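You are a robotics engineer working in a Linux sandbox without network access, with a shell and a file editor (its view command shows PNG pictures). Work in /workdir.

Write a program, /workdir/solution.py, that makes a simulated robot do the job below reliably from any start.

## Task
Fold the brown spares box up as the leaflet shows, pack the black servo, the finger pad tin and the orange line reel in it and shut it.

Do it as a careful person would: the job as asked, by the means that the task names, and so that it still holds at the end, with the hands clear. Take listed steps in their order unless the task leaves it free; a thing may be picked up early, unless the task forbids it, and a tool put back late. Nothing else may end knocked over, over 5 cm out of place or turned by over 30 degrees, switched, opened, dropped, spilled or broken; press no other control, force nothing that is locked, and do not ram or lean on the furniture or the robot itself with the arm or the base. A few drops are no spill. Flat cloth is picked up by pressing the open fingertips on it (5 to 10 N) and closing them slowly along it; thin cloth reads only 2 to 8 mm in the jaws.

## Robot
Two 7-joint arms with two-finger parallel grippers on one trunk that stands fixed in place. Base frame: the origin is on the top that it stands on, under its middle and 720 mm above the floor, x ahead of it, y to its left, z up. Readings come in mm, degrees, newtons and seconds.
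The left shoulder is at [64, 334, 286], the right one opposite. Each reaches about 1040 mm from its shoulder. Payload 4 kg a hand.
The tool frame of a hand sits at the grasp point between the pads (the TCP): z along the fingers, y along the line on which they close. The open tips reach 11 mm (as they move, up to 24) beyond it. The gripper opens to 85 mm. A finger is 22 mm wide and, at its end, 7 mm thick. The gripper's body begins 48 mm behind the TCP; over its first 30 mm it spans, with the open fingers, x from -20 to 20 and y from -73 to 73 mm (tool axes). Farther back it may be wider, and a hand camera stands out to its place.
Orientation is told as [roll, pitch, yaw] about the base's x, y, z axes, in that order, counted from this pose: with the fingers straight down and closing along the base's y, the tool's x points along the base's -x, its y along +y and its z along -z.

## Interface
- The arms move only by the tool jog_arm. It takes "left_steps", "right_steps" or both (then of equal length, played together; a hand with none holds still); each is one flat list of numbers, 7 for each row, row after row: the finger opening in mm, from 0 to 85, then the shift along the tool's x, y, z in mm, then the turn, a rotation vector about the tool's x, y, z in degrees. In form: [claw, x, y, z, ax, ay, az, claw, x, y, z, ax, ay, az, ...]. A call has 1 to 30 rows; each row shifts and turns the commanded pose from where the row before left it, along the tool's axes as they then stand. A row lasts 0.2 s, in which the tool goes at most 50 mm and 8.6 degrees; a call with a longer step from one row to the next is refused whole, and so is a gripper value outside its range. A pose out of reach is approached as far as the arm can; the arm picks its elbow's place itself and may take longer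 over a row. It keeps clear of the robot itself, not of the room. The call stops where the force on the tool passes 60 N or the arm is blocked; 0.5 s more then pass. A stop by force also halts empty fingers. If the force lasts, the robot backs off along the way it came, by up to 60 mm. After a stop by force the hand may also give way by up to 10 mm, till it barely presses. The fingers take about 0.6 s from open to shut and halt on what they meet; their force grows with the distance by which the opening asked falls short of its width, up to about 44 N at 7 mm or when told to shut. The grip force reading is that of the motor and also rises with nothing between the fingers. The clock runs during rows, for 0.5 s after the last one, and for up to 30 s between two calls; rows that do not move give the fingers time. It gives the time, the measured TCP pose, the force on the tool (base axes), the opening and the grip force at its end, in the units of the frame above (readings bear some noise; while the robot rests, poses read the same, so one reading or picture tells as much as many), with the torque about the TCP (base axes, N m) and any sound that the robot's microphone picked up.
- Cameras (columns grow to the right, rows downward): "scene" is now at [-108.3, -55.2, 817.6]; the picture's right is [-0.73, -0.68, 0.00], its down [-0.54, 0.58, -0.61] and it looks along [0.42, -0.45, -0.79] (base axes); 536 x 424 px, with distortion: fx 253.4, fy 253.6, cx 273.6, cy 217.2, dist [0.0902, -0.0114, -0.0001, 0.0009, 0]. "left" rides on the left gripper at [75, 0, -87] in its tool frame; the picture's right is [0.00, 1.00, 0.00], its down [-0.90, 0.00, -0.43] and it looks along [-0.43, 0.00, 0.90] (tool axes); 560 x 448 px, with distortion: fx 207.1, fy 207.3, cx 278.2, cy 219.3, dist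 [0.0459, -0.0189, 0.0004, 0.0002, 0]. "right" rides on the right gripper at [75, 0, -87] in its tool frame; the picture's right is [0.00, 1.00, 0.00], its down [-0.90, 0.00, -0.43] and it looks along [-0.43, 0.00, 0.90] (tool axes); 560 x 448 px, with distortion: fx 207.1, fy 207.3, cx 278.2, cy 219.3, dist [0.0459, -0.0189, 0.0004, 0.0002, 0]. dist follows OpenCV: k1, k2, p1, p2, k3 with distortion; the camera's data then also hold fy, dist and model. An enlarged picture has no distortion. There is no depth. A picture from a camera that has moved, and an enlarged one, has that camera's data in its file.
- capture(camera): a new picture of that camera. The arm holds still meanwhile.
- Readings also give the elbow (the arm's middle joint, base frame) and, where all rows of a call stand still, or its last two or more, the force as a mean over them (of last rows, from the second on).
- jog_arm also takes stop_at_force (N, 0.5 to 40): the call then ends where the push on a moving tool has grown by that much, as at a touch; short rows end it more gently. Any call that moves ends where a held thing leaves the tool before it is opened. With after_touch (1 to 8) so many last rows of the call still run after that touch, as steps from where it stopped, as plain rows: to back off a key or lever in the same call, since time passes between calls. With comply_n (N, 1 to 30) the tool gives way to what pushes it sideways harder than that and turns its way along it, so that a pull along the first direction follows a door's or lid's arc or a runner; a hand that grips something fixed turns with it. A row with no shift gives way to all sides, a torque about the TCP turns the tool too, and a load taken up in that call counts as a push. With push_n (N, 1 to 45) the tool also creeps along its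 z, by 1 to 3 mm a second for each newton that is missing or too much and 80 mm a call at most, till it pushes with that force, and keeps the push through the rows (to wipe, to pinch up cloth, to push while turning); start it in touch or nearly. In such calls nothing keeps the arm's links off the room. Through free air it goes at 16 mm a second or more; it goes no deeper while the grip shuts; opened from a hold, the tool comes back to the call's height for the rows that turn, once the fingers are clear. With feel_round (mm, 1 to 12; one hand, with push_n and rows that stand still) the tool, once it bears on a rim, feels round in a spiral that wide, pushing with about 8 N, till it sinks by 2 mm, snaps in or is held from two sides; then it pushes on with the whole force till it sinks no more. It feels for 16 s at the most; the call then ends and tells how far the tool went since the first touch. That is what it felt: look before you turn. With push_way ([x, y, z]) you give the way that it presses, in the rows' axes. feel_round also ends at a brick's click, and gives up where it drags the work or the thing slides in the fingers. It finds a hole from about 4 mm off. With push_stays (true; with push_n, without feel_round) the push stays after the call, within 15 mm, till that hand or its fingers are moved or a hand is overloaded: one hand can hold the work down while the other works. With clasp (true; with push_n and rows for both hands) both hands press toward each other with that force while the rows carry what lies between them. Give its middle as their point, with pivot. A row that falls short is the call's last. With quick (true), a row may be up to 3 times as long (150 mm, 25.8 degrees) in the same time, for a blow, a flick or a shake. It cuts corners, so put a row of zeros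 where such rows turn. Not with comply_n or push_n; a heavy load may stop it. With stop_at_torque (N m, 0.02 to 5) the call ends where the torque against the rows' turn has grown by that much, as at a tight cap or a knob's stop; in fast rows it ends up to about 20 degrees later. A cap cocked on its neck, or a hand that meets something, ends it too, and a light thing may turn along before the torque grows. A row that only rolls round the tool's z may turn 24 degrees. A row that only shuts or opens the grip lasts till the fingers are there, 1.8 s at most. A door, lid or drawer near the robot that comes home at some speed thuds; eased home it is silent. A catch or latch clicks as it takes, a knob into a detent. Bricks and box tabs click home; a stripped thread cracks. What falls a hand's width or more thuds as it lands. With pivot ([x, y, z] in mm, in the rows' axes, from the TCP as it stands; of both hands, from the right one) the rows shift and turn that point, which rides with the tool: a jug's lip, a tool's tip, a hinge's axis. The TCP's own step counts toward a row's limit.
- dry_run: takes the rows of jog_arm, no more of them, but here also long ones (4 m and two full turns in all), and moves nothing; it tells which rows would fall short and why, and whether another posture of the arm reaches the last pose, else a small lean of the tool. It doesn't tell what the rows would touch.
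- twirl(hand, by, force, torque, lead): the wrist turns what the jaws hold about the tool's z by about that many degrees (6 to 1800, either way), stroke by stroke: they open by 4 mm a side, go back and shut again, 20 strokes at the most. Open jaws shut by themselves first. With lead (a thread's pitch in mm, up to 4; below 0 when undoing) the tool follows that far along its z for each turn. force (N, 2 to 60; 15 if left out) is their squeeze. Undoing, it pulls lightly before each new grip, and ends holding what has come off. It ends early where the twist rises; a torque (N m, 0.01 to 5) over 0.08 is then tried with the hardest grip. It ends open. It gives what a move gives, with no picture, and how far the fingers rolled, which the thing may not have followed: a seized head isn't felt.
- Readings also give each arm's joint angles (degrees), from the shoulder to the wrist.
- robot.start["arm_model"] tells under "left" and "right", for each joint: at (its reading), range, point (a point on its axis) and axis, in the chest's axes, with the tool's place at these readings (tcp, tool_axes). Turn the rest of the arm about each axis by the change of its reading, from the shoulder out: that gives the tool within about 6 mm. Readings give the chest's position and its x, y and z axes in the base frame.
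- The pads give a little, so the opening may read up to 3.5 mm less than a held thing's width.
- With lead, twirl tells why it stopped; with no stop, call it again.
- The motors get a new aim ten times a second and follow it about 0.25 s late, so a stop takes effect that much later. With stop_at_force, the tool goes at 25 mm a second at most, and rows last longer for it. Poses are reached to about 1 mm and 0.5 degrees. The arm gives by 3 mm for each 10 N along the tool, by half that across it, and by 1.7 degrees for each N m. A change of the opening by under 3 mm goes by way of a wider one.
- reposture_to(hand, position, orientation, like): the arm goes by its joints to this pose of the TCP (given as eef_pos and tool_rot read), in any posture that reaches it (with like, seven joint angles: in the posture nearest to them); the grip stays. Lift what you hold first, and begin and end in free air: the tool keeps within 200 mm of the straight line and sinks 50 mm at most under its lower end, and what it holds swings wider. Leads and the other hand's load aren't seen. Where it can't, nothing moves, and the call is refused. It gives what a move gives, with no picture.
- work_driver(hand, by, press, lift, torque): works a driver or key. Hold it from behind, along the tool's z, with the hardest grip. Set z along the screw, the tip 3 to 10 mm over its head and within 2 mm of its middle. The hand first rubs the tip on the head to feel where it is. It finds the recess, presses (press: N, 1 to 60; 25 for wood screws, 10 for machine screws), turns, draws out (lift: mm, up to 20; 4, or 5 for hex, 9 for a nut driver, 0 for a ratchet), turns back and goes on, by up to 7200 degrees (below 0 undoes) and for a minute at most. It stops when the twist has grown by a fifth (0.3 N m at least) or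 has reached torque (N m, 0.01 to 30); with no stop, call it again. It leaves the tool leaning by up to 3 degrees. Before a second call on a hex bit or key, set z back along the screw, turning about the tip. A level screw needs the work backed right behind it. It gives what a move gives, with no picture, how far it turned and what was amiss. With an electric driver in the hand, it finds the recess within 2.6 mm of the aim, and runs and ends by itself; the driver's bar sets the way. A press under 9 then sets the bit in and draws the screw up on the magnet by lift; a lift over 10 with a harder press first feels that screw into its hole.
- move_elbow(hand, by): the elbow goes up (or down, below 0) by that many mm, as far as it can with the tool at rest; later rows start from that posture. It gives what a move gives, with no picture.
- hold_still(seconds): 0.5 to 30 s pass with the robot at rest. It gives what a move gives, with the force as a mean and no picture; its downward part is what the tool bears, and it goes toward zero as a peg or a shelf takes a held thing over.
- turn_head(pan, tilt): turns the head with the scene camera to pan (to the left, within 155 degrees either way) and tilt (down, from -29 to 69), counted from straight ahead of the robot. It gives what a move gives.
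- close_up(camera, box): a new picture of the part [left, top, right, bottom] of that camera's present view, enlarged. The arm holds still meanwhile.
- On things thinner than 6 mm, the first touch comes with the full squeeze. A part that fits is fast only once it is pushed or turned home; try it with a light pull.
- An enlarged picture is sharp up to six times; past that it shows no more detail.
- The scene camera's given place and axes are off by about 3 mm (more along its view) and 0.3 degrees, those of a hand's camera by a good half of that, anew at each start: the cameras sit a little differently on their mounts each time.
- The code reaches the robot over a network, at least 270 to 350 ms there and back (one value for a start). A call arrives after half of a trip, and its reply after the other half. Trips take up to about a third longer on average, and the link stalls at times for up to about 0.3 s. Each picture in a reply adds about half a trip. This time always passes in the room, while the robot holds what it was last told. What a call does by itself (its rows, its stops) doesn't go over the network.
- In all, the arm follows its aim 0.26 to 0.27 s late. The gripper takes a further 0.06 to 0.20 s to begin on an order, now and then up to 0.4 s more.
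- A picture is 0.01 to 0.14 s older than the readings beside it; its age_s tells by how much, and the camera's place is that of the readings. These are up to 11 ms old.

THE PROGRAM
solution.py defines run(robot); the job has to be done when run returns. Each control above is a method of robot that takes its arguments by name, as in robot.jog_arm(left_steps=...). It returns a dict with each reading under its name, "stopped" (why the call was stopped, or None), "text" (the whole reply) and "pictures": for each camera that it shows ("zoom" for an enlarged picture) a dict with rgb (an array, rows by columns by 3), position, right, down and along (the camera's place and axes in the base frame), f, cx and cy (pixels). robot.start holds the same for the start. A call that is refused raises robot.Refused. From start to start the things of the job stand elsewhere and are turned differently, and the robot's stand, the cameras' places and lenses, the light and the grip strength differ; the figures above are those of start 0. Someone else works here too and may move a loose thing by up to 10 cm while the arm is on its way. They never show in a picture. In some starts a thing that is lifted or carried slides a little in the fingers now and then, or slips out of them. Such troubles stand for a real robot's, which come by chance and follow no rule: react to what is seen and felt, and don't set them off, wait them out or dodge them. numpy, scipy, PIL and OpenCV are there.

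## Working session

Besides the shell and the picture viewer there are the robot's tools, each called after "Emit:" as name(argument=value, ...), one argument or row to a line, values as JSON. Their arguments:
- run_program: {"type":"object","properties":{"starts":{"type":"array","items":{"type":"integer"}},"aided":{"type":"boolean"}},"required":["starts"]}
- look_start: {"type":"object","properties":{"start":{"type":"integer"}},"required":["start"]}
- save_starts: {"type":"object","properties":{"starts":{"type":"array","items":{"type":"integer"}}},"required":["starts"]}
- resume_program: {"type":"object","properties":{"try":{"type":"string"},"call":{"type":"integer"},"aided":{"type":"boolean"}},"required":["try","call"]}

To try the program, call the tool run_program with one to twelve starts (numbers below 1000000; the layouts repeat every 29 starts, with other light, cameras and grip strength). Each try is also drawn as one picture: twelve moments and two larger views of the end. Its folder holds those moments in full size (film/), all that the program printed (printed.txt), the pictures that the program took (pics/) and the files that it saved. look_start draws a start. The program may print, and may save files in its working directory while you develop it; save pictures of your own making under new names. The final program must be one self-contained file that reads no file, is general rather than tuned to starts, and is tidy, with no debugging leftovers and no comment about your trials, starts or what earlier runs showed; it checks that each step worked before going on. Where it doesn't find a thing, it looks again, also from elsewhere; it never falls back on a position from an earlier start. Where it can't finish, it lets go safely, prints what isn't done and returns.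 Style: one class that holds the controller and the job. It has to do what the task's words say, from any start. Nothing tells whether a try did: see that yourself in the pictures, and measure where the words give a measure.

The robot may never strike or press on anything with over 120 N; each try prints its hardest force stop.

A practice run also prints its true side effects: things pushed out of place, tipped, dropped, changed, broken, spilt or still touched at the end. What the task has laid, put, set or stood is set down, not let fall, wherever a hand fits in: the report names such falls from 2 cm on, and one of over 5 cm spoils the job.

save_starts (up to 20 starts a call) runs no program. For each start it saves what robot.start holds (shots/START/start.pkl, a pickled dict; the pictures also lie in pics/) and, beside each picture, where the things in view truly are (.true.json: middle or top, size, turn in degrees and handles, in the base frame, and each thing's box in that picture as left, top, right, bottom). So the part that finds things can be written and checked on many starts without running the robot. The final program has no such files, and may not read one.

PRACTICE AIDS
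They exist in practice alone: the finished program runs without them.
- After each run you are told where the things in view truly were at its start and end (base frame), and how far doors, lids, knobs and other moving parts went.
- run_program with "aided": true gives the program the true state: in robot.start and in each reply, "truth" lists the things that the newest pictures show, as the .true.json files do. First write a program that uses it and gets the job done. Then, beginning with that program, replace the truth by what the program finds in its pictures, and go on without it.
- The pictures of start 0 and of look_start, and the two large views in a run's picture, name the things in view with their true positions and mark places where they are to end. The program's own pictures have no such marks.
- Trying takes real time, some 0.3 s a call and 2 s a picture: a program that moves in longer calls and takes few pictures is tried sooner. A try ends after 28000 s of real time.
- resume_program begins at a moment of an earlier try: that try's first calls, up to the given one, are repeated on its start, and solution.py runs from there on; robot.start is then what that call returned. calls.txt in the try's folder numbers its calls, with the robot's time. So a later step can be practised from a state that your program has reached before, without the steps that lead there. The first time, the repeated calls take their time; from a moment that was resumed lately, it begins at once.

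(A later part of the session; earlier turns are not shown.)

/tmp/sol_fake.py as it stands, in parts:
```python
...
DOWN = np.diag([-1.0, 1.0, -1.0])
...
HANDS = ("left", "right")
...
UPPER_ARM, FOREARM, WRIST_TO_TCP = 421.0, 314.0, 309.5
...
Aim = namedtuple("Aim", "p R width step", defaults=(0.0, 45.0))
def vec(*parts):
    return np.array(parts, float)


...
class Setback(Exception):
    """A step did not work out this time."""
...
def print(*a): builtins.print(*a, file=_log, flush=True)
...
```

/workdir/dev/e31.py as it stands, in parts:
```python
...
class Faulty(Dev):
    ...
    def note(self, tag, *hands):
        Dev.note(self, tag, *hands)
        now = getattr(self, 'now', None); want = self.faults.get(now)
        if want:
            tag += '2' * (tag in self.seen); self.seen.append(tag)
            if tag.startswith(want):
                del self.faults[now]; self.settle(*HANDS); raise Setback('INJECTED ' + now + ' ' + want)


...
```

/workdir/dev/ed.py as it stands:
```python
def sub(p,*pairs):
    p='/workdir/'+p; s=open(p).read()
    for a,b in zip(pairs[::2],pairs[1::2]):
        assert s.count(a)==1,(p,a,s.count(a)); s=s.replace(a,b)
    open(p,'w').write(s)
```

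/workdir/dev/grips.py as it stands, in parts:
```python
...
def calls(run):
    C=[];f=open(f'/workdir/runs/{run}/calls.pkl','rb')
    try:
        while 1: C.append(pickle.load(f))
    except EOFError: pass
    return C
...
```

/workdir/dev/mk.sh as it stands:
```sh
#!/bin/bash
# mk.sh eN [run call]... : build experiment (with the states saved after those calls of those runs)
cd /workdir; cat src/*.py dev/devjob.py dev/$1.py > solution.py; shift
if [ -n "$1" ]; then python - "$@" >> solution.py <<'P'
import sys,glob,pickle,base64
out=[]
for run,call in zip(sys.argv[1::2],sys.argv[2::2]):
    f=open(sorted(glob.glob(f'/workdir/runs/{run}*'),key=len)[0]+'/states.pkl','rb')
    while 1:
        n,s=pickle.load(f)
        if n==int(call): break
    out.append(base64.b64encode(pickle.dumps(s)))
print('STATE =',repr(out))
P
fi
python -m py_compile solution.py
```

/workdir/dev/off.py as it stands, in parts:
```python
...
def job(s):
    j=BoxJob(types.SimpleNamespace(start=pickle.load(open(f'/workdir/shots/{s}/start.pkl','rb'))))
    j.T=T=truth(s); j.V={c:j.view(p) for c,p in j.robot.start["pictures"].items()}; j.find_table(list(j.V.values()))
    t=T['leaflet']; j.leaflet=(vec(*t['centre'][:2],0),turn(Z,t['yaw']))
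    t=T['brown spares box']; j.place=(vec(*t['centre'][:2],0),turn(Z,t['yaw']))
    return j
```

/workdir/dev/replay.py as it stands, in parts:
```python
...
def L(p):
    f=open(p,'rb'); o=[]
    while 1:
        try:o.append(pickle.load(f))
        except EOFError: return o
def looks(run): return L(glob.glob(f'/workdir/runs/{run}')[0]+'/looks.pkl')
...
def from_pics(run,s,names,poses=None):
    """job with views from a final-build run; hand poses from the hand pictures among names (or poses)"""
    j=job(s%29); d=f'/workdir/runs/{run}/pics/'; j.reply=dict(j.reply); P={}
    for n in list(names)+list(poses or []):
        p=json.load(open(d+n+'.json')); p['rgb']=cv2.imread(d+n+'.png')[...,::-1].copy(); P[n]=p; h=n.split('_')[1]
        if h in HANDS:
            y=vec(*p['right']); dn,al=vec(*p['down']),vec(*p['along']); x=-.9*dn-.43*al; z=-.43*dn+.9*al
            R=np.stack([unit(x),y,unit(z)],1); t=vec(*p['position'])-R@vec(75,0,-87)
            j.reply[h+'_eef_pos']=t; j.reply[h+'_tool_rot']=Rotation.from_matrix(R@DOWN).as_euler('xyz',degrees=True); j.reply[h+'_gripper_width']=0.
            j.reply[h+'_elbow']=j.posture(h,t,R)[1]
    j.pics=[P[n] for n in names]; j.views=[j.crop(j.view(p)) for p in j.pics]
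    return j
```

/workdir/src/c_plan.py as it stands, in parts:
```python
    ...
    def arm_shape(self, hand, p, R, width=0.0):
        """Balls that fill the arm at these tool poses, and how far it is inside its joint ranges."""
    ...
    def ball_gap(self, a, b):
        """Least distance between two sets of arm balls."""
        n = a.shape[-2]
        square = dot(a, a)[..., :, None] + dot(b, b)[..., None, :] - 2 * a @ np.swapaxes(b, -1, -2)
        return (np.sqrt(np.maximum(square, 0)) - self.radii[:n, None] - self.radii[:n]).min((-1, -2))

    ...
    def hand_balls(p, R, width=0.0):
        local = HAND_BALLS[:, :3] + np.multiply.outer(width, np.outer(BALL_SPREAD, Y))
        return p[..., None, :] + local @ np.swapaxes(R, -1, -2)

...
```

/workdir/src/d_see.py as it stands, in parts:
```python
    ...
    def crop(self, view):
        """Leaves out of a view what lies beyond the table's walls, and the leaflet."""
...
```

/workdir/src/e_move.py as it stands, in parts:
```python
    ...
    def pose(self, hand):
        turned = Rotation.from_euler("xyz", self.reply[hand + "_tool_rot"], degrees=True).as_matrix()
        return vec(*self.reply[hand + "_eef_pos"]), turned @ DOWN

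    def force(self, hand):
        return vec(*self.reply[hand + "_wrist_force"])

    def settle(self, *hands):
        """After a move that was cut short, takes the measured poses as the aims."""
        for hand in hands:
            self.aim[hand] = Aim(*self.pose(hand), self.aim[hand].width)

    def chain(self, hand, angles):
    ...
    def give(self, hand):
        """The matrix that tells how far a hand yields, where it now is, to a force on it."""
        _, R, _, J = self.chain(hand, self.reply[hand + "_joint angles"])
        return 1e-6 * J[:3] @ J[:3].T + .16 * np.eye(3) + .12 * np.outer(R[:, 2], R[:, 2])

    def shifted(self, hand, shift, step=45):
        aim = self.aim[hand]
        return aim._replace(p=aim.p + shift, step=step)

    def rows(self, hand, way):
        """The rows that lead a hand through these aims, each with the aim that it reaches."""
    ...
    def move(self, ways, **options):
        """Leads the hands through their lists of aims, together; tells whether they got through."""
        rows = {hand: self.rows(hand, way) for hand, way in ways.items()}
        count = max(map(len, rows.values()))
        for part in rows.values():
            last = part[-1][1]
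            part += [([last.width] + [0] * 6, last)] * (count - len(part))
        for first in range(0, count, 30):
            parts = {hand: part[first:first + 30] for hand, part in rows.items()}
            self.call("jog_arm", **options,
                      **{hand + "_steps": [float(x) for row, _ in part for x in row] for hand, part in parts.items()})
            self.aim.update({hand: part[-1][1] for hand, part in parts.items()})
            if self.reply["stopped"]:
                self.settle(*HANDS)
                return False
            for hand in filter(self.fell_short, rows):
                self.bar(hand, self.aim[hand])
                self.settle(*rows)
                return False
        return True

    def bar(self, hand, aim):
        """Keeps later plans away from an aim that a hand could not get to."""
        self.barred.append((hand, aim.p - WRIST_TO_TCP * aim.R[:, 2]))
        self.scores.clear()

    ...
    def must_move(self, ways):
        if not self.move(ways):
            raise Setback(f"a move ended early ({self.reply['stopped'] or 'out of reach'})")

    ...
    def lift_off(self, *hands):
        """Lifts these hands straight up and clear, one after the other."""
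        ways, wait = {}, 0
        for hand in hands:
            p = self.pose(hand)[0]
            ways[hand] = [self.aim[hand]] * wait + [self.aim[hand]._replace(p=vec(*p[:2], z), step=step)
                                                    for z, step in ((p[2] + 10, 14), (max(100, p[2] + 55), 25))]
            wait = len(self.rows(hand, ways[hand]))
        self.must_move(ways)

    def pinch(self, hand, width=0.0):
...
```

```bash
cd /workdir; cat dev/off.py; cat dev/replay.py | head -40; grep -l "meet the other arm\|meet the robot's body" runs/0[5-7]*/log.txt | while read f; do echo $f $(grep -c "meet the other arm" $f) $(grep -c "robot's body" $f); done
```

```text
import sys,pickle,json,time,types
sys.path.insert(0,'/workdir/dev')
import glob
src=''.join(open(f).read() for f in sorted(glob.glob('/workdir/src/*.py')))
exec(src)
from maps import truth
np.set_printoptions(precision=1,suppress=True,linewidth=200)
def job(s):
    j=BoxJob(types.SimpleNamespace(start=pickle.load(open(f'/workdir/shots/{s}/start.pkl','rb'))))
    j.T=T=truth(s); j.V={c:j.view(p) for c,p in j.robot.start["pictures"].items()}; j.find_table(list(j.V.values()))
    t=T['leaflet']; j.leaflet=(vec(*t['centre'][:2],0),turn(Z,t['yaw']))
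    t=T['brown spares box']; j.place=(vec(*t['centre'][:2],0),turn(Z,t['yaw']))
    return j
"""offline replay of looks: L(path), setup(entry,start) -> job with .views; overlay(j,views,[(q,angles,colour)])"""
import os; os.environ['OMP_NUM_THREADS']=os.environ['OPENBLAS_NUM_THREADS']='1'
import sys; sys.path.insert(0,'/workdir/dev')
from off import *
SH=lambda n: ''.join(w[0] for w in n.split()).upper() if ' ' in n else n
def L(p):
    f=open(p,'rb'); o=[]
    while 1:
        try:o.append(pickle.load(f))
        except EOFError: return o
def looks(run): return L(glob.glob(f'/workdir/runs/{run}')[0]+'/looks.pkl')
_base={}
def setup(e,s):
    n,kind,shots,state,args,T,tp=e
    if s%29 not in _base: _base[s%29]=pickle.load(open(f'/workdir/shots/{s%29}/start.pkl','rb'))
    j=BoxJob(types.SimpleNamespace(start=_base[s%29])); j.__dict__.update({k:v for k,v in state.items() if k not in('radii',)}); j.aim={h:Aim(*x) for h,x in j.aim.items()}
    j.views=[]; j.pics=[]
    for p,r in shots:
        j.reply=r; p={**p,'rgb':cv2.imdecode(p['rgb'],1)}; j.pics.append(p); j.views.append(j.crop(j.view(p)))
    j.T,j.tp=T,tp; j.true={k:v['now'] for k,v in T.items() if 'now' in v and k in PANELS}
    return j
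def overlay(j,models,mask=False):
    out=[]
    for p,v in zip(j.pics,j.views):
        lens=np.array([(p['f'],0,p['cx']),(0,p.get('fy',p['f']),p['cy']),(0,0,1)])
        im=cv2.undistort(p['rgb'],lens,vec(*p.get('dist',(0,)*5)))[...,::-1].copy()
        if mask: im=(im*.45+np.stack([60*(v['card']==0),110*(v['card']<0),140*(v['card']>0)],-1)).astype(np.uint8)
        for q,angles,col in models:
            for name,(R,t) in j.panel_frames(angles).items():
                o=np.array([(x,y,1.5) for x,y in PANELS[name][3]]); o=np.concatenate([np.linspace(a,b,8) for a,b in zip(o,np.roll(o,-1,0))])
                u,w,d=j.project(v,j.placed([o@R.T+t-85*Y],q)[0]); ok=d>10
                if ok.sum()>1: cv2.polylines(im,[(16*np.c_[u,w][ok]).astype(np.int32)],False,col,1,cv2.LINE_AA,4)
        out.append(cv2.resize(im,(560,448)))
    return np.hstack(out)
def from_pics(run,s,names,poses=None):
    """job with views from a final-build run; hand poses from the hand pictures among names (or poses)"""
    j=job(s%29); d=f'/workdir/runs/{run}/pics/'; j.reply=dict(j.reply); P={}
    for n in list(names)+list(poses or []):
        p=json.load(open(d+n+'.json')); p['rgb']=cv2.imread(d+n+'.png')[...,::-1].copy(); P[n]=p; h=n.split('_')[1]
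        if h in HANDS:
runs/063_start25/log.txt 1 0
runs/065_start13/log.txt 3 0
runs/066_start13/log.txt 0 1
runs/067_start12/log.txt 2 0
runs/069_start54/log.txt 2 0
runs/073_start1/log.txt 1 0
runs/073_start13/log.txt 1 0
runs/073_start14/log.txt 1 0
runs/073_start3/log.txt 2 0
runs/073_start54/log.txt 1 2
runs/074_start7/log.txt 1 1
runs/074_start8/log.txt 5 1
```

```bash
cd /workdir; cat > /tmp/meet.py <<'E'
import sys; sys.path.insert(0,'/workdir/dev')
from replay import *
import re
def real_balls(j,hand,r):
    j.reply=r; p,R=j.pose(hand); w=r[hand+'_gripper_width']
    wrist=p-WRIST_TO_TCP*R[:,2]; elbow=vec(*r[hand+'_elbow']); share=vec(.25,.5,.75,1)[:,None]
    return np.concatenate([j.hand_balls(p,R,w), wrist+share*(elbow-wrist), elbow+share[:3]*(j.shoulder[hand]-elbow)]), j.arm_shape(hand,p,R,w)[0]
for d in sorted(glob.glob('/workdir/runs/0[67]*_start*')):
    if not os.path.exists(d+'/calls.pkl') or 'meet the' not in open(d+'/log.txt').read(): continue
    s=int(d.split('start')[1]); j=job(s%29)
    for k,(name,a,b,r) in enumerate(L(d+'/calls.pkl')):
        m=[(key[:5],v) for key,v in r.items() if key!='text' and 'meet the' in str(v)]
        if not m: continue
        A,Am=real_balls(j,'left',r); B,Bm=real_balls(j,'right',r)
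        g=np.linalg.norm(A[:,None]-B[None],axis=-1)-j.radii[:,None]-j.radii[None]
        i,q=np.unravel_index(g.argmin(),g.shape)
        print(d[14:],r['time'],m[0][0],re.sub(r'.*meet ','',m[0][1])[:50],'| real gap %.0f (L%d R%d) model %.0f'%(g.min(),i,q,j.ball_gap(Am,Bm)),'elbow off',np.linalg.norm(A[20]-Am[20]).round(),np.linalg.norm(B[20]-Bm[20]).round(), 'F',np.linalg.norm(r['left_wrist_force']).round(),np.linalg.norm(r['right_wrist_force']).round())
E
python /tmp/meet.py
```

```text
063_start25 845.0 left  the other arm; short by 7.0 mm and 0.0 degrees) | real gap 9 (L16 R19) model 12 elbow off 149.0 7.0 F 1.0 1.0
065_start13 52.9 left  the other arm; short by 16.0 mm and 3.0 degrees) | real gap 30 (L15 R23) model 41 elbow off 5.0 50.0 F 0.0 1.0
065_start13 247.9 left  the other arm; short by 20.0 mm and 1.0 degrees) | real gap 44 (L16 R23) model 43 elbow off 10.0 11.0 F 1.0 1.0
065_start13 251.2 left  the other arm; short by 10.0 mm and 7.0 degrees) | real gap 44 (L16 R23) model 43 elbow off 15.0 10.0 F 0.0 0.0
066_start13 561.9 left  the robot's body; short by 14.0 mm and 3.0 degrees | real gap 88 (L14 R23) model 100 elbow off 52.0 57.0 F 0.0 1.0
067_start12 131.2 left  the other arm; short by 27.0 mm and 7.0 degrees) | real gap 19 (L10 R16) model 19 elbow off 12.0 77.0 F 0.0 1.0
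067_start12 132.3 right the other arm; short by 11.0 mm and 0.0 degrees) | real gap 19 (L10 R16) model 19 elbow off 12.0 77.0 F 0.0 0.0
069_start54 304.1 right the other arm; short by 15.0 mm and 0.0 degrees) | real gap 26 (L23 R16) model 27 elbow off 4.0 48.0 F 29.0 0.0
069_start54 305.3 right the other arm; short by 22.0 mm and 0.0 degrees) | real gap 26 (L23 R16) model 27 elbow off 3.0 51.0 F 30.0 1.0
073_start1 736.3 left  the other arm; short by 19.0 mm and 0.0 degrees) | real gap 2 (L16 R18) model 18 elbow off 80.0 56.0 F 1.0 0.0
073_start13 88.9 left  the other arm; short by 4.0 mm and 0.0 degrees) | real gap 22 (L16 R23) model 36 elbow off 14.0 69.0 F 1.0 0.0
073_start14 55.1 left  the other arm; short by 23.0 mm and 4.0 degrees) | real gap 47 (L13 R20) model 68 elbow off 51.0 21.0 F 1.0 1.0
073_start3 256.6 right the other arm; short by 20.0 mm and 1.0 degrees) | real gap 19 (L23 R16) model 28 elbow off 47.0 6.0 F 1.0 0.0
073_start3 331.4 right the other arm; short by 10.0 mm and 1.0 degrees) | real gap -6 (L16 R23) model 4 elbow off 39.0 141.0 F 1.0 1.0
073_start54 171.8 left  the other arm; short by 8.0 mm and 0.0 degrees) | real gap 30 (L16 R23) model 38 elbow off 247.0 60.0 F 1.0 1.0
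073_start54 821.9 left  the robot's body; short by 4.0 mm and 0.0 degrees) | real gap 476 (L20 R22) model 550 elbow off 97.0 72.0 F 0.0 1.0
073_start54 823.4 left  the robot's body; short by 17.0 mm and 0.0 degrees | real gap 475 (L20 R22) model 539 elbow off 96.0 72.0 F 1.0 1.0
074_start7 897.4 left  the other arm; short by 11.0 mm and 0.0 degrees) | real gap -1 (L16 R22) model 17 elbow off 83.0 50.0 F 1.0 0.0
074_start7 986.0 left  the robot's body; short by 8.0 mm and 2.0 degrees) | real gap 288 (L7 R11) model 288 elbow off 60.0 13.0 F 1.0 1.0
074_start8 236.3 right the other arm; short by 9.0 mm and 0.0 degrees) | real gap 27 (L19 R16) model 33 elbow off 50.0 178.0 F 39.0 3.0
074_start8 237.4 right the other arm; short by 10.0 mm and 0.0 degrees) | real gap 27 (L19 R16) model 32 elbow off 50.0 182.0 F 39.0 3.0
074_start8 258.9 right the robot's body; short by 22.0 mm and 3.0 degrees | real gap 17 (L19 R16) model 25 elbow off 49.0 219.0 F 39.0 3.0
074_start8 260.0 right the other arm; short by 11.0 mm and 0.0 degrees) | real gap 18 (L19 R16) model 25 elbow off 49.0 221.0 F 39.0 3.0
074_start8 282.4 right the other arm; short by 45.0 mm and 3.0 degrees) | real gap 18 (L19 R16) model 25 elbow off 49.0 221.0 F 41.0 2.0
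074_start8 283.4 right the other arm; short by 10.0 mm and 0.0 degrees) | real gap 18 (L19 R16) model 25 elbow off 49.0 221.0 F 40.0 3.0
```

```bash
cd /workdir; cat > /tmp/err.py <<'E'
import sys; sys.path.insert(0,'/workdir/dev')
from replay import *
for d in sorted(glob.glob('/workdir/runs/073_start*')):
    S=L(d+'/states.pkl'); C=L(d+'/calls.pkl'); lk=L(d+'/looks.pkl'); st=dict(S)
    out=[]; rot=[]
    for n,kind,shots,state,args,T,tp in lk:
        r=shots[-1][1]; r0=state
        for h in HANDS:
            p=vec(*r[h+'_eef_pos']); R=Rotation.from_euler("xyz", r[h + "_tool_rot"], degrees=True).as_matrix()@DOWN
            e=np.linalg.norm(p-state['aim'][h][0]); a=np.degrees(Rotation.from_matrix(R.T@state['aim'][h][1]).magnitude())
            out.append((e,a,n,h[0],np.linalg.norm(r[h+'_wrist_force'])))
    e=np.array([o[0] for o in out]); a=np.array([o[1] for o in out])
    print(d[14:],len(e),'pos',np.percentile(e,[50,90,100]),'rot',np.percentile(a,[50,90,100]),[(o[2],o[3],round(o[0],1),round(o[1],1)) for o in out if o[0]>3.2 or o[1]>1.2][:9])
E
python /tmp/err.py
```

```text
073_start1 90 pos [1.5 3.3 4.4] rot [0.2 0.4 0.5] [(50, 'r', np.float64(3.5), np.float64(0.5)), (66, 'r', np.float64(3.4), np.float64(0.3)), (90, 'r', np.float64(4.0), np.float64(0.1)), (103, 'r', np.float64(3.5), np.float64(0.3)), (107, 'r', np.float64(3.2), np.float64(0.3)), (135, 'l', np.float64(3.3), np.float64(0.3)), (157, 'l', np.float64(4.1), np.float64(0.3)), (251, 'l', np.float64(3.4), np.float64(0.4)), (321, 'r', np.float64(3.3), np.float64(0.2))]
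073_start13 18 pos [1.4 2.  2.5] rot [0.3 0.4 0.4] []
073_start14 88 pos [1.3 2.6 3.5] rot [0.2 0.4 0.5] [(205, 'r', np.float64(3.5), np.float64(0.2))]
073_start15 92 pos [1.3 2.6 4.7] rot [0.2 0.4 0.6] [(265, 'r', np.float64(4.4), np.float64(0.4)), (317, 'r', np.float64(4.7), np.float64(0.2))]
073_start17 96 pos [2.2 4.1 6.2] rot [0.2 0.4 0.6] [(19, 'l', np.float64(6.2), np.float64(0.2)), (40, 'l', np.float64(3.2), np.float64(0.4)), (67, 'l', np.float64(4.0), np.float64(0.2)), (83, 'r', np.float64(3.4), np.float64(0.1)), (89, 'l', np.float64(3.4), np.float64(0.1)), (109, 'l', np.float64(4.3), np.float64(0.3)), (112, 'l', np.float64(3.8), np.float64(0.2)), (118, 'l', np.float64(3.7), np.float64(0.2)), (118, 'r', np.float64(3.8), np.float64(0.1))]
073_start18 88 pos [1.2 2.5 5.2] rot [0.2 0.3 0.4] [(62, 'r', np.float64(3.2), np.float64(0.4)), (222, 'r', np.float64(3.4), np.float64(0.2)), (237, 'r', np.float64(5.2), np.float64(0.3))]
073_start22 78 pos [1.  1.9 3.2] rot [0.2 0.4 0.6] [(76, 'r', np.float64(3.2), np.float64(0.5))]
073_start29 64 pos [1.9 4.3 6.3] rot [0.2 0.4 0.6] [(17, 'r', np.float64(3.5), np.float64(0.0)), (33, 'r', np.float64(4.4), np.float64(0.3)), (37, 'r', np.float64(4.4), np.float64(0.3)), (41, 'r', np.float64(4.2), np.float64(0.2)), (94, 'r', np.float64(3.2), np.float64(0.4)), (101, 'r', np.float64(4.7), np.float64(0.4)), (117, 'r', np.float64(5.1), np.float64(0.5)), (123, 'r', np.float64(3.4), np.float64(0.4)), (129, 'r', np.float64(6.3), np.float64(0.6))]
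073_start3 124 pos [2.2 4.4 6. ] rot [0.2 0.4 0.6] [(7, 'l', np.float64(4.4), np.float64(0.1)), (22, 'l', np.float64(6.0), np.float64(0.2)), (61, 'r', np.float64(5.0), np.float64(0.2)), (90, 'l', np.float64(3.3), np.float64(0.6)), (117, 'r', np.float64(3.8), np.float64(0.2)), (123, 'r', np.float64(4.5), np.float64(0.4)), (129, 'r', np.float64(4.0), np.float64(0.3)), (135, 'r', np.float64(4.0), np.float64(0.3)), (157, 'r', np.float64(5.0), np.float64(0.4))]
073_start49 78 pos [1.7 3.5 4.8] rot [0.2 0.3 0.6] [(69, 'l', np.float64(3.4), np.float64(0.1)), (142, 'l', np.float64(4.4), np.float64(0.3)), (169, 'l', np.float64(3.4), np.float64(0.3)), (176, 'r', np.float64(3.8), np.float64(0.2)), (181, 'l', np.float64(4.1), np.float64(0.2)), (210, 'r', np.float64(4.8), np.float64(0.4)), (217, 'r', np.float64(3.6), np.float64(0.2)), (223, 'r', np.float64(3.6), np.float64(0.2)), (229, 'r', np.float64(3.6), np.float64(0.2))]
073_start53 96 pos [1.7 3.  4.5] rot [0.2 0.6 0.8] [(58, 'r', np.float64(3.3), np.float64(0.5)), (62, 'r', np.float64(3.4), np.float64(0.5)), (65, 'r', np.float64(3.9), np.float64(0.6)), (69, 'r', np.float64(4.0), np.float64(0.5)), (162, 'r', np.float64(3.5), np.float64(0.5)), (167, 'r', np.float64(4.5), np.float64(0.4)), (230, 'r', np.float64(3.7), np.float64(0.3))]
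073_start54 114 pos [2.5 4.9 6.9] rot [0.2 0.4 0.5] [(41, 'r', np.float64(3.5), np.float64(0.5)), (50, 'r', np.float64(5.6), np.float64(0.5)), (78, 'r', np.float64(3.6), np.float64(0.3)), (84, 'r', np.float64(4.0), np.float64(0.3)), (94, 'r', np.float64(3.4), np.float64(0.1)), (108, 'l', np.float64(6.8), np.float64(0.2)), (108, 'r', np.float64(3.7), np.float64(0.2)), (114, 'l', np.float64(6.9), np.float64(0.2)), (114, 'r', np.float64(5.0), np.float64(0.3))]
```

```bash
cd /workdir; cat > /tmp/err2.py <<'E'
import sys; sys.path.insert(0,'/workdir/dev')
from replay import *
for d,h in (('073_start29','right'),('073_start54','right'),('073_start54','left'),('073_start3','right'),('073_start22','right'),('073_start49','right')):
    lk=L(f'/workdir/runs/{d}/looks.pkl'); o=[]
    for n,kind,shots,state,args,T,tp in lk:
        r=shots[-1][1]; o.append((n,vec(*r[h+'_eef_pos'])-state['aim'][h][0]))
    print(d,h,' '.join(f"{n}:{e[0]:.0f},{e[1]:.0f},{e[2]:.0f}" for n,e in o[:34]))
    print('   stops',[l.split()[0] for l in open(f'/workdir/runs/{d}/log.txt') if ' STOP ' in l or ' KEY ' in l and 'short' in l][:14])
c=L('/workdir/runs/074_start8/calls.pkl')
for name,a,b,r in c:
    if r['time']==236.3: print(r['text'])
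E
python /tmp/err2.py
```

```text
073_start29 right 5:2,-0,-0 7:0,-0,-1 17:-3,-2,-2 20:-2,-0,1 30:-1,0,1 33:-1,1,-4 37:0,1,-4 41:2,-3,1 50:0,1,1 55:1,2,-1 65:1,2,2 71:2,0,1 78:-0,1,2 83:-1,1,2 90:-1,3,1 94:1,2,2 101:-2,4,2 103:1,2,3 114:1,1,-0 117:2,2,4 123:-0,2,2 129:1,5,4 136:0,4,1 141:0,-1,-3 158:-0,-1,-1 161:0,-0,-0 167:0,2,-1 172:-1,-3,2 187:0,0,0 191:0,1,1 211:2,0,2 218:1,-1,6
   stops ['14', '27', '111', '151', '152', '153', '180']
073_start54 right 10:1,0,-1 20:-0,-1,-1 22:0,2,-0 32:-0,-0,1 41:3,1,0 50:6,0,1 59:1,2,-0 65:1,2,-0 72:2,1,-0 78:3,2,1 84:4,1,1 94:3,1,-1 98:3,-0,-1 105:3,1,1 108:4,1,0 114:4,3,-0 119:2,2,0 126:4,-3,0 132:4,1,-0 139:4,1,0 147:3,-1,2 154:4,3,-0 159:4,-0,-0 165:7,0,0 168:5,1,-0 174:4,-1,0 177:5,-0,-1 183:4,2,1 188:4,2,-1 211:3,-2,-2 216:-1,-1,-1 226:-2,-2,-3 230:-1,-0,-2 240:2,-2,-3
   stops ['17', '29', '60', '207', '268', '282', '298', '330', '331']
073_start54 left 10:-0,0,-0 20:0,0,0 22:0,0,0 32:0,-0,-0 41:1,-2,-1 50:1,2,1 59:-2,1,1 65:-1,1,-0 72:-0,2,-2 78:0,2,-2 84:0,0,-0 94:0,1,-0 98:-2,2,-0 105:1,2,-1 108:-1,6,-4 114:-1,6,-4 119:-1,0,-1 126:-2,2,-1 132:0,1,-1 139:-3,1,-3 147:-1,1,-3 154:-2,1,-2 159:-1,3,-4 165:-1,3,-4 168:-1,3,-4 174:-1,3,-4 177:-1,3,-4 183:-1,3,-4 188:-0,1,-0 211:1,1,-1 216:1,2,1 226:-0,0,-0 230:-2,0,0 240:0,-1,0
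   stops ['17', '29', '60', '207', '268', '282', '298', '330', '331']
073_start3 right 7:-0,-1,1 18:0,0,0 22:0,0,0 33:0,0,0 37:-1,-0,1 41:-1,-0,1 44:-1,-0,1 48:-1,-0,1 51:-1,-0,1 55:-1,-0,1 61:-5,-1,-2 70:-2,-1,1 75:-3,-0,-0 80:-3,-0,-0 87:0,0,0 90:-1,0,-0 92:-1,0,-0 108:0,0,0 114:1,-0,0 117:2,-2,-3 123:1,-3,-3 129:-2,-1,-3 135:-2,-1,-3 141:-0,-0,2 145:-2,-0,2 151:-1,0,2 157:-1,4,3 168:-1,0,1 172:0,2,4 179:-2,-0,5 185:-1,1,3 192:-2,0,1 196:-2,0,1 203:0,2,2
   stops ['15', '30', '82', '105', '110', '136', '330', '343', '361', '377']
073_start22 right 6:0,-1,-1 16:-0,0,1 24:0,1,1 33:-0,1,2 37:0,0,2 47:-0,2,1 52:-0,2,-0 59:-1,1,0 65:-1,1,1 72:-0,1,1 76:-1,3,1 83:0,1,0 85:1,2,0 95:-1,0,-1 98:-1,-0,1 104:-0,1,0 109:-1,1,-0 116:-0,-0,-0 122:-0,0,-1 145:-0,0,0 149:-1,-0,0 157:-1,1,-1 160:-1,0,-0 166:-0,1,1 173:-1,-0,0 183:-1,-0,-1 191:-0,-0,-0 203:-1,1,0 205:2,2,1 215:0,1,0 217:-0,1,0 227:0,1,0 229:0,-0,1 239:-1,1,1
   stops ['13', '92', '141', '212', '224', '236']
073_start49 right 6:0,0,-1 16:-0,0,-0 19:-1,-1,-2 23:0,0,0 30:-0,-0,-1 40:0,-1,-1 45:1,-0,-0 54:1,-2,-0 59:0,-3,0 66:1,-1,-1 69:1,-1,0 75:0,-1,0 80:1,-2,2 87:1,0,1 91:-3,0,0 98:0,-0,-0 101:-0,-0,0 107:1,-1,0 116:0,-1,-0 123:1,-2,-1 127:1,-2,-1 131:1,-1,-0 137:1,-1,-0 142:1,-1,-1 150:1,-2,0 154:1,-2,-1 158:1,-1,-0 164:2,-1,0 169:2,-2,-2 176:1,-4,-1 181:0,-1,-0 210:-2,-1,-4 217:1,-1,-3 223:1,-1,-3
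   stops ['13', '202', '203', '248', '260']
time: 236.3
left_eef_pos: [275.8, -128.3, 27.4]
left_tool_rot: [-14.9, -12.5, -177.0]
left_wrist_force: [6.6, -0.7, 38.9]
left_wrist_torque: [0.17, -0.4, -0.06]
left_gripper_width: 0.0
left_grip_force: 14.9
left_joint angles: [70.3, 58.4, 17.5, 70.1, -19.1, 73.6, -51.0]
left_elbow: [185.7, -10.6, 504.6]
right_eef_pos: [154.9, -126.7, 57.9]
right_tool_rot: [-12.1, -0.9, 1.5]
right_wrist_force: [-1.8, -1.2, 1.6]
right_wrist_torque: [-0.05, 0.0, -0.01]
right_gripper_width: 0.0
right_grip_force: 20.1
right_joint angles: [113.9, 38.6, 60.1, 137.6, -41.9, 39.7, 161.2]
right_elbow: [-36.6, -82.5, 608.6]
right hand out of reach, approached as far as the arm can: row 3 (row 3: the arm would meet the other arm; short by 9.0 mm and 0.0 degrees)
left joints allow a turn about the tool's z of: [270.0, 0.0]
right joints allow a turn about the tool's z of: [20.0, 0.0]
chest position: [-0.1, -0.0, 285.9]
chest axes: [[1.0, 0.0, 0.0004], [0.0, 1.0, -0.0002], [-0.0004, 0.0002, 1.0]]
head pan, tilt: [-13.7, 68.8]
```

```bash
cd /workdir; grep -n "def look" -A8 src/d_see.py; grep -n "settle(" src/*.py; cp -r src old/src_074; python - <<'E'
import sys; sys.path.insert(0,'dev')
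from ed import sub
sub('src/e_move.py', '''    def settle(self, *hands):
        """After a move that was cut short, takes the measured poses as the aims."""
        for hand in hands:
            self.aim[hand] = Aim(*self.pose(hand), self.aim[hand].width)
''', '''    def settle(self, hand, loaded=False):
        """After a move that was cut short, takes the measured pose as the aim, less what a loaded hand gives."""
        (p, R), force = self.pose(hand), self.force(hand)
        self.aim[hand] = Aim(p - self.give(hand) @ force if loaded and np.linalg.norm(force) > 4 else p, R, self.aim[hand].width)

    def trim(self, hand):
        """Draws the aim of a hand that rests in free air toward its measured pose, so that no offset builds up."""
        off = self.pose(hand)[0] - self.aim[hand].p
        if np.linalg.norm(self.force(hand)) < 3.5:
            self.aim[hand] = self.shifted(hand, np.interp(np.linalg.norm(off), (3, 7), (.5, 1)) * off)
''', '''            if self.reply["stopped"]:
                self.settle(*HANDS)
                return False
            for hand in filter(self.fell_short, rows):
                self.bar(hand, self.aim[hand])
                self.settle(*rows)
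                return False
''', '''            if self.reply["stopped"]:
                for hand in HANDS:
                    self.settle(hand)
                return False
            for short in filter(self.fell_short, rows):
                self.bar(short, self.aim[short])
                for hand in rows:
                    self.settle(hand, loaded=True)
                return False
''', '''        """Lifts these hands straight up and clear, one after the other."""
        ways, wait = {}, 0
        for hand in hands:
            p = self.pose(hand)[0]
            ways[hand] = [self.aim[hand]] * wait + [self.aim[hand]._replace(p=vec(*p[:2], z), step=step)
                                                    for z, step in ((p[2] + 10, 14), (max(100, p[2] + 55), 25))]
            wait = len(self.rows(hand, ways[hand]))
        self.must_move(ways)
''', '''        """Lifts these hands straight up and clear, one after the other; the other way round if an arm is in the way."""
        tops = {hand: max(100, self.pose(hand)[0][2] + 55) for hand in hands}
        for order in (hands, hands[::-1]):
            ways, wait = {}, 0
            for hand in order:
                p = self.pose(hand)[0]
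                ways[hand] = [self.aim[hand]] * wait + [self.aim[hand]._replace(p=vec(*p[:2], z), step=step)
                                                        for z, step in ((p[2] + 10, 14), (tops[hand], 25))]
                wait = len(self.rows(hand, ways[hand]))
            if self.move(ways):
                return
        raise Setback("the hands could not be lifted clear")
''')
E
cat src/f_carry.py
```

```text
59:    def look(self, *cameras):
60-        views = [self.view(self.call("capture", camera=camera)["pictures"][camera]) for camera in cameras]
61-        return [self.crop(view) for view in views] if self.leaflet else views
62-
63-    def crop(self, view):
64-        """Leaves out of a view what lies beyond the table's walls, and the leaflet."""
65-        grid = self.table_grid(0.0, 20.0)
66-        top = self.silhouette(view, [grid[self.table_gaps(grid).min(-1) > 5]])
67-        leaflet = np.concatenate(self.leaflet_shape(vec(*self.leaflet[0][:2], heading_of(self.leaflet[1]))))
--
312:    def lookout(self, views, visited):
313-        """The hand and a new pose from which to see most of the table that these views do not show well."""
314-        grid = self.table_grid(10.0, 40.0)
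315-        grid = grid[(self.table_gaps(grid).min(-1) > 20) & (self.leaflet_gap(grid) > 0) & (self.trunk_gap(grid) > 20)]
316-        shown = [self.sample(view, view["seen"], grid) * np.interp(np.linalg.norm(grid - view["eye"], axis=1), (450, 700), (1, .85))
317-                 for view in views]
318-        q = np.array(list(itertools.product(np.arange(-120, 121, 20), (300, 420, 540), (290, 400), [0], [0], [0])), float)
319-        best = []
320-        for hand in HANDS:
src/e_move.py:18:    def settle(self, *hands):
src/e_move.py:71:                self.settle(*HANDS)
src/e_move.py:75:                self.settle(*rows)

    # ------------------------------------------------------------------ carrying the things

    def grip_poses(self, name, centres, headings, lean):
        """Tool poses that hold a thing which stands at these places, and their clearances by hand."""
        R = turn(Z, headings + 180.0) @ turn(Y, lean) @ DOWN
        tilt = np.radians(abs(lean))
        p = centres + (5 + 9 * np.cos(tilt) + 11 * np.sin(tilt)) * Z - 12 * R[..., 2]
        width = ITEMS[name][0]
        balls = self.hand_balls(p, R, width)
        near = self.card_gap((balls - self.place[0]) @ self.place[1], self.angles)
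        for other, (centre, _) in self.items.items():
            if other != name:
                away = np.linalg.norm((balls[:, :2] - centre)[..., :2], axis=-1).min(1)
                near = np.minimum(near, away - ITEMS[other][1] - 13)
        gaps = {}
        for hand in HANDS:
            shape, ease = self.arm_shape(hand, p[:, None] + np.outer((0, HIGH_LIFT), Z), R[:, None], width)
            gaps[hand] = np.minimum(np.minimum(ease, self.room_gap(hand, shape)).min(1), 2 * near + 8)
        return p, R, gaps

    def plan_carry(self, name, spots, costs):
        """The best hand to take a thing and set it on one of these spots, with both poses and where it ends; or None."""
        centre, yaw = self.items[name]
        headings = yaw + np.arange(0, 360, 90 if name == SERVO else 20)
        crosswise = np.sin(np.radians(headings - yaw)) ** 2 * (name == SERVO)
        centres = centre - 5 * np.outer(crosswise, turn(Z, yaw)[:, 1])
        spot, heading = np.array(list(itertools.product(range(len(spots)), np.arange(0, 360, 30 if len(spots) > 1 else 10)))).T
        best = (0.0, None)
        for lean in (0.0, 14.0, -14.0, 28.0, -28.0, 42.0, -42.0):
            p, R, take = self.grip_poses(name, centres, headings, lean)
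            q, Q, leave = self.grip_poses(name, spots[spot], heading, lean)
            for hand in HANDS:
                there = (np.linalg.norm(p + HIGH_LIFT * Z - self.aim[hand].p, axis=1) < 60) & (self.twists(R, self.aim[hand].R) < 12)
                takes = np.minimum(take[hand], 30) + 12 * there * (take[hand] > 5) - 15 * crosswise - 99 * (take[hand] <= 0)
                i = np.argmax(takes)
                swing = np.abs(wrap(heading - headings[i])) / 60
                x, y, _ = (spots[spot] - self.shoulder[hand]).T
                across = np.maximum(np.degrees(np.arctan2(-y * np.sign(self.shoulder[hand][1]), x)) - 55, 0)
                worths = np.minimum(leave[hand], 30) + takes[i] - costs[spot] - swing - across - (lean / 8) ** 2 + 200
                j = np.argmax(worths * (leave[hand] > 0))
                if min(take[hand][i], leave[hand][j]) > 0 and worths[j] > best[0]:
                    best = (worths[j], (hand, Aim(p[i], R[i]), Aim(q[j], Q[j]), (spots[spot[j]], yaw + heading[j] - headings[i])))
        return best[1]

    @staticmethod
    def twists(R, other):
        """The angles between tool axes."""
        return np.degrees(np.arccos(np.clip(((R * other).sum((-1, -2)) - 1) / 2, -1, 1)))

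    def carry(self, name, spots, costs):
        """Takes a thing and sets it on the best of these spots; tells whether a hand reaches both."""
        hand, steady = None, 0
        for _ in range(6):
            plan = self.plan_carry(name, spots, costs)
            if plan is None:
                return False
            take, leave, end = plan[1:]
            above = Aim(take.p + HIGH_LIFT * Z, take.R, ITEMS[name][0])
            if hand == plan[0] and np.linalg.norm(above.p - self.aim[hand].p) < 30 and self.twists(above.R, self.aim[hand].R) < 25:
                break
            hand = plan[0]
            self.bring({hand: above})
            if steady == 2:
                break
            views, before = self.look(hand), self.items[name][0]
            if self.find_item(name, views):
                steady = (steady + 1) * (np.linalg.norm(self.items[name][0] - before) < 6)
            else:
                del self.items[name]
                self.seek_items(views + self.look("scene"))
                hand, steady = None, 0
        else:
            raise Setback(f"the {name} did not stay where it was seen")
        self.must_move({hand: [above, above._replace(p=take.p + 26 * Z, step=25)]})
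        self.move({hand: [take._replace(width=above.width, step=5)]}, stop_at_force=5)
        if self.pose(hand)[0][2] > take.p[2] + 4:
            raise Lost(f"the fingers did not get round the {name}")
        self.carrying = hand, name, take
        del self.items[name]
        self.must_move({hand: [take]})
        self.check_grip()
        self.move({hand: [self.shifted(hand, LOW_LIFT * Z, 14)]})
        self.carry_to(leave)
        self.set_down(leave.p[2])
        self.items[name], views = end, self.look(hand)
        if not self.find_item(name, views):
            del self.items[name]
            raise Lost(f"the {name} was not seen where it was set down")
        self.review(views)
        return True

    def carries(self, hand):
        return bool(self.carrying) and self.carrying[0] == hand

    def check_grip(self):
        """Makes sure that what is carried is still in the hand; else notes where it was lost."""
        hand, name, _ = self.carrying
        if self.reply[hand + "_gripper_width"] < 8 or "held thing" in str(self.reply["stopped"]):
            self.carrying, self.fallen[name] = None, self.pose(hand)[0]
            raise Lost(f"the {name} is not in the hand")

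    def carry_to(self, aim):
        self.check_grip()
        try:
            self.bring({self.carrying[0]: aim._replace(p=aim.p + HIGH_LIFT * Z)})
        finally:
            self.check_grip()

    def set_down(self, height):
        """Lowers what is carried till it is felt to stand, with the TCP about at that height, and lets go."""
        hand, name, _ = self.carrying
        self.move({hand: [self.shifted(hand, (height + 22 - self.aim[hand].p[2]) * Z, 25)]})
        self.check_grip()
        self.move({hand: [self.shifted(hand, -30 * Z, 2.5)]}, stop_at_force=4)
        self.note("set down", hand)
        self.carrying = None
        if name in self.fallen:
            self.fallen[name] = self.aim[hand].p
        self.slip_to(hand, self.aim[hand]._replace(width=ITEMS[name][0]))
        self.lift_off(hand)

    def room_for(self, points, paths):
        """How far points on the table are from where the flat blank goes on these slide paths."""
        origin, axes = self.from_slide(np.concatenate(paths))
        local = np.einsum("kij,nki->nkj", axes, points[:, None] - origin)[..., :2]
        return np.linalg.norm(local - np.clip(local, (-141, -200), (141, 371)), axis=-1).min(1)

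    def park(self, name, paths):
        """Sets a thing on a free spot of the table, off these slide paths."""
        spots = self.table_grid(0.0, 30.0).reshape(-1, 3)
        spots = spots[(self.table_gaps(spots).min(-1) > 55) & (self.leaflet_gap(spots) > 80) & (self.trunk_gap(spots) > 70)]
        for other, (centre, _) in self.items.items():
            spots = spots[np.linalg.norm(spots - centre, axis=1) > (105 if other != name else 0)]
        room = self.room_for(spots, paths)
        far = np.linalg.norm(spots - paths[-1][-1] * (1, 1, 0), axis=1) + np.linalg.norm(spots - self.items[name][0], axis=1) / 2
        costs = np.maximum(110 - room, 0) / 3 + np.maximum(130 - self.table_gaps(spots)[:, 3], 0) / 6 + far / 40
        order = [k for k in np.argsort(costs) if room[k] > 78][:240:3]
        if not order or not self.carry(name, spots[order], costs[order]):
            raise Setback(f"no free spot was found for the {name}")

    def clear_way(self, paths, later):
        """Takes the loose things off these slide paths and, where it can, off the later ones too."""
        for name in ITEMS:
            if not self.is_inside(name) and self.room_for(self.items[name][0][None], paths)[0] < 64:
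                for count in range(len(later), -1, -1):
                    try:
                        self.park(name, paths + later[:count])
                        break
                    except Setback as error:
                        if self.carrying or isinstance(error, Lost) or name not in self.items or not count:
                            raise

    def is_inside(self, name):
        return "front wall" in self.done and np.abs((self.items[name][0] - self.place[0]) @ self.place[1]).max() < 80

    def spot_for(self, name):
        return self.place[0] + self.place[1] @ PACKED[name]

    def review(self, views):
        """Looks whether the packed things still lie on their spots."""
        for name in list(self.packed):
            if self.spot_item(name, views) and np.linalg.norm(self.items[name][0] - self.spot_for(name)) > 22:
                self.packed.remove(name)

    def pack(self):
        """Sets the things in the box. One that no hand can bring there at once is first set down nearer;
        one that has fallen in is taken up again and set down, unless no hand fits round it."""
        for _ in range(9):
            name = next((name for name in ITEMS if name not in self.packed), None)
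            if name is None:
                return
            carried = self.carry(name, self.spot_for(name)[None], np.zeros(1))
            if self.is_inside(name):
                self.packed.add(name)
            elif not carried:
                self.park(name, [self.as_slide(self.place)[None]])
        raise Setback("the things did not stay in the box")
```

```bash
cd /workdir; python - <<'E'
import sys; sys.path.insert(0,'dev')
from ed import sub
sub('src/d_see.py', '''for camera in cameras]
        return [self.crop(view) for view in views] if self.leaflet else views
''', '''for camera in cameras]
        for hand in set(cameras) & set(HANDS):
            self.trim(hand)
        return [self.crop(view) for view in views] if self.leaflet else views
''')
sub('dev/e31.py', "del self.faults[now]; self.settle(*HANDS); raise", "del self.faults[now]; raise")
E
cat dev/e20.py; bash dev/mk.sh e20; python -c "
import ast;ast.parse(open('solution.py').read())"
```

```text
MOST_FAILS = 8


def run(robot):
    j = Dev(robot)
    try:
        j.run()
    except Exception:
        print(traceback.format_exc())
    print('END', j.reply['time'], 'cpu', round(time.process_time() - j.cpu), j.done[-1:], j.ang())
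    builtins.print('end', j.reply['time'], j.done[-1:], 'setbacks', getattr(j, 'fails', 0))
```

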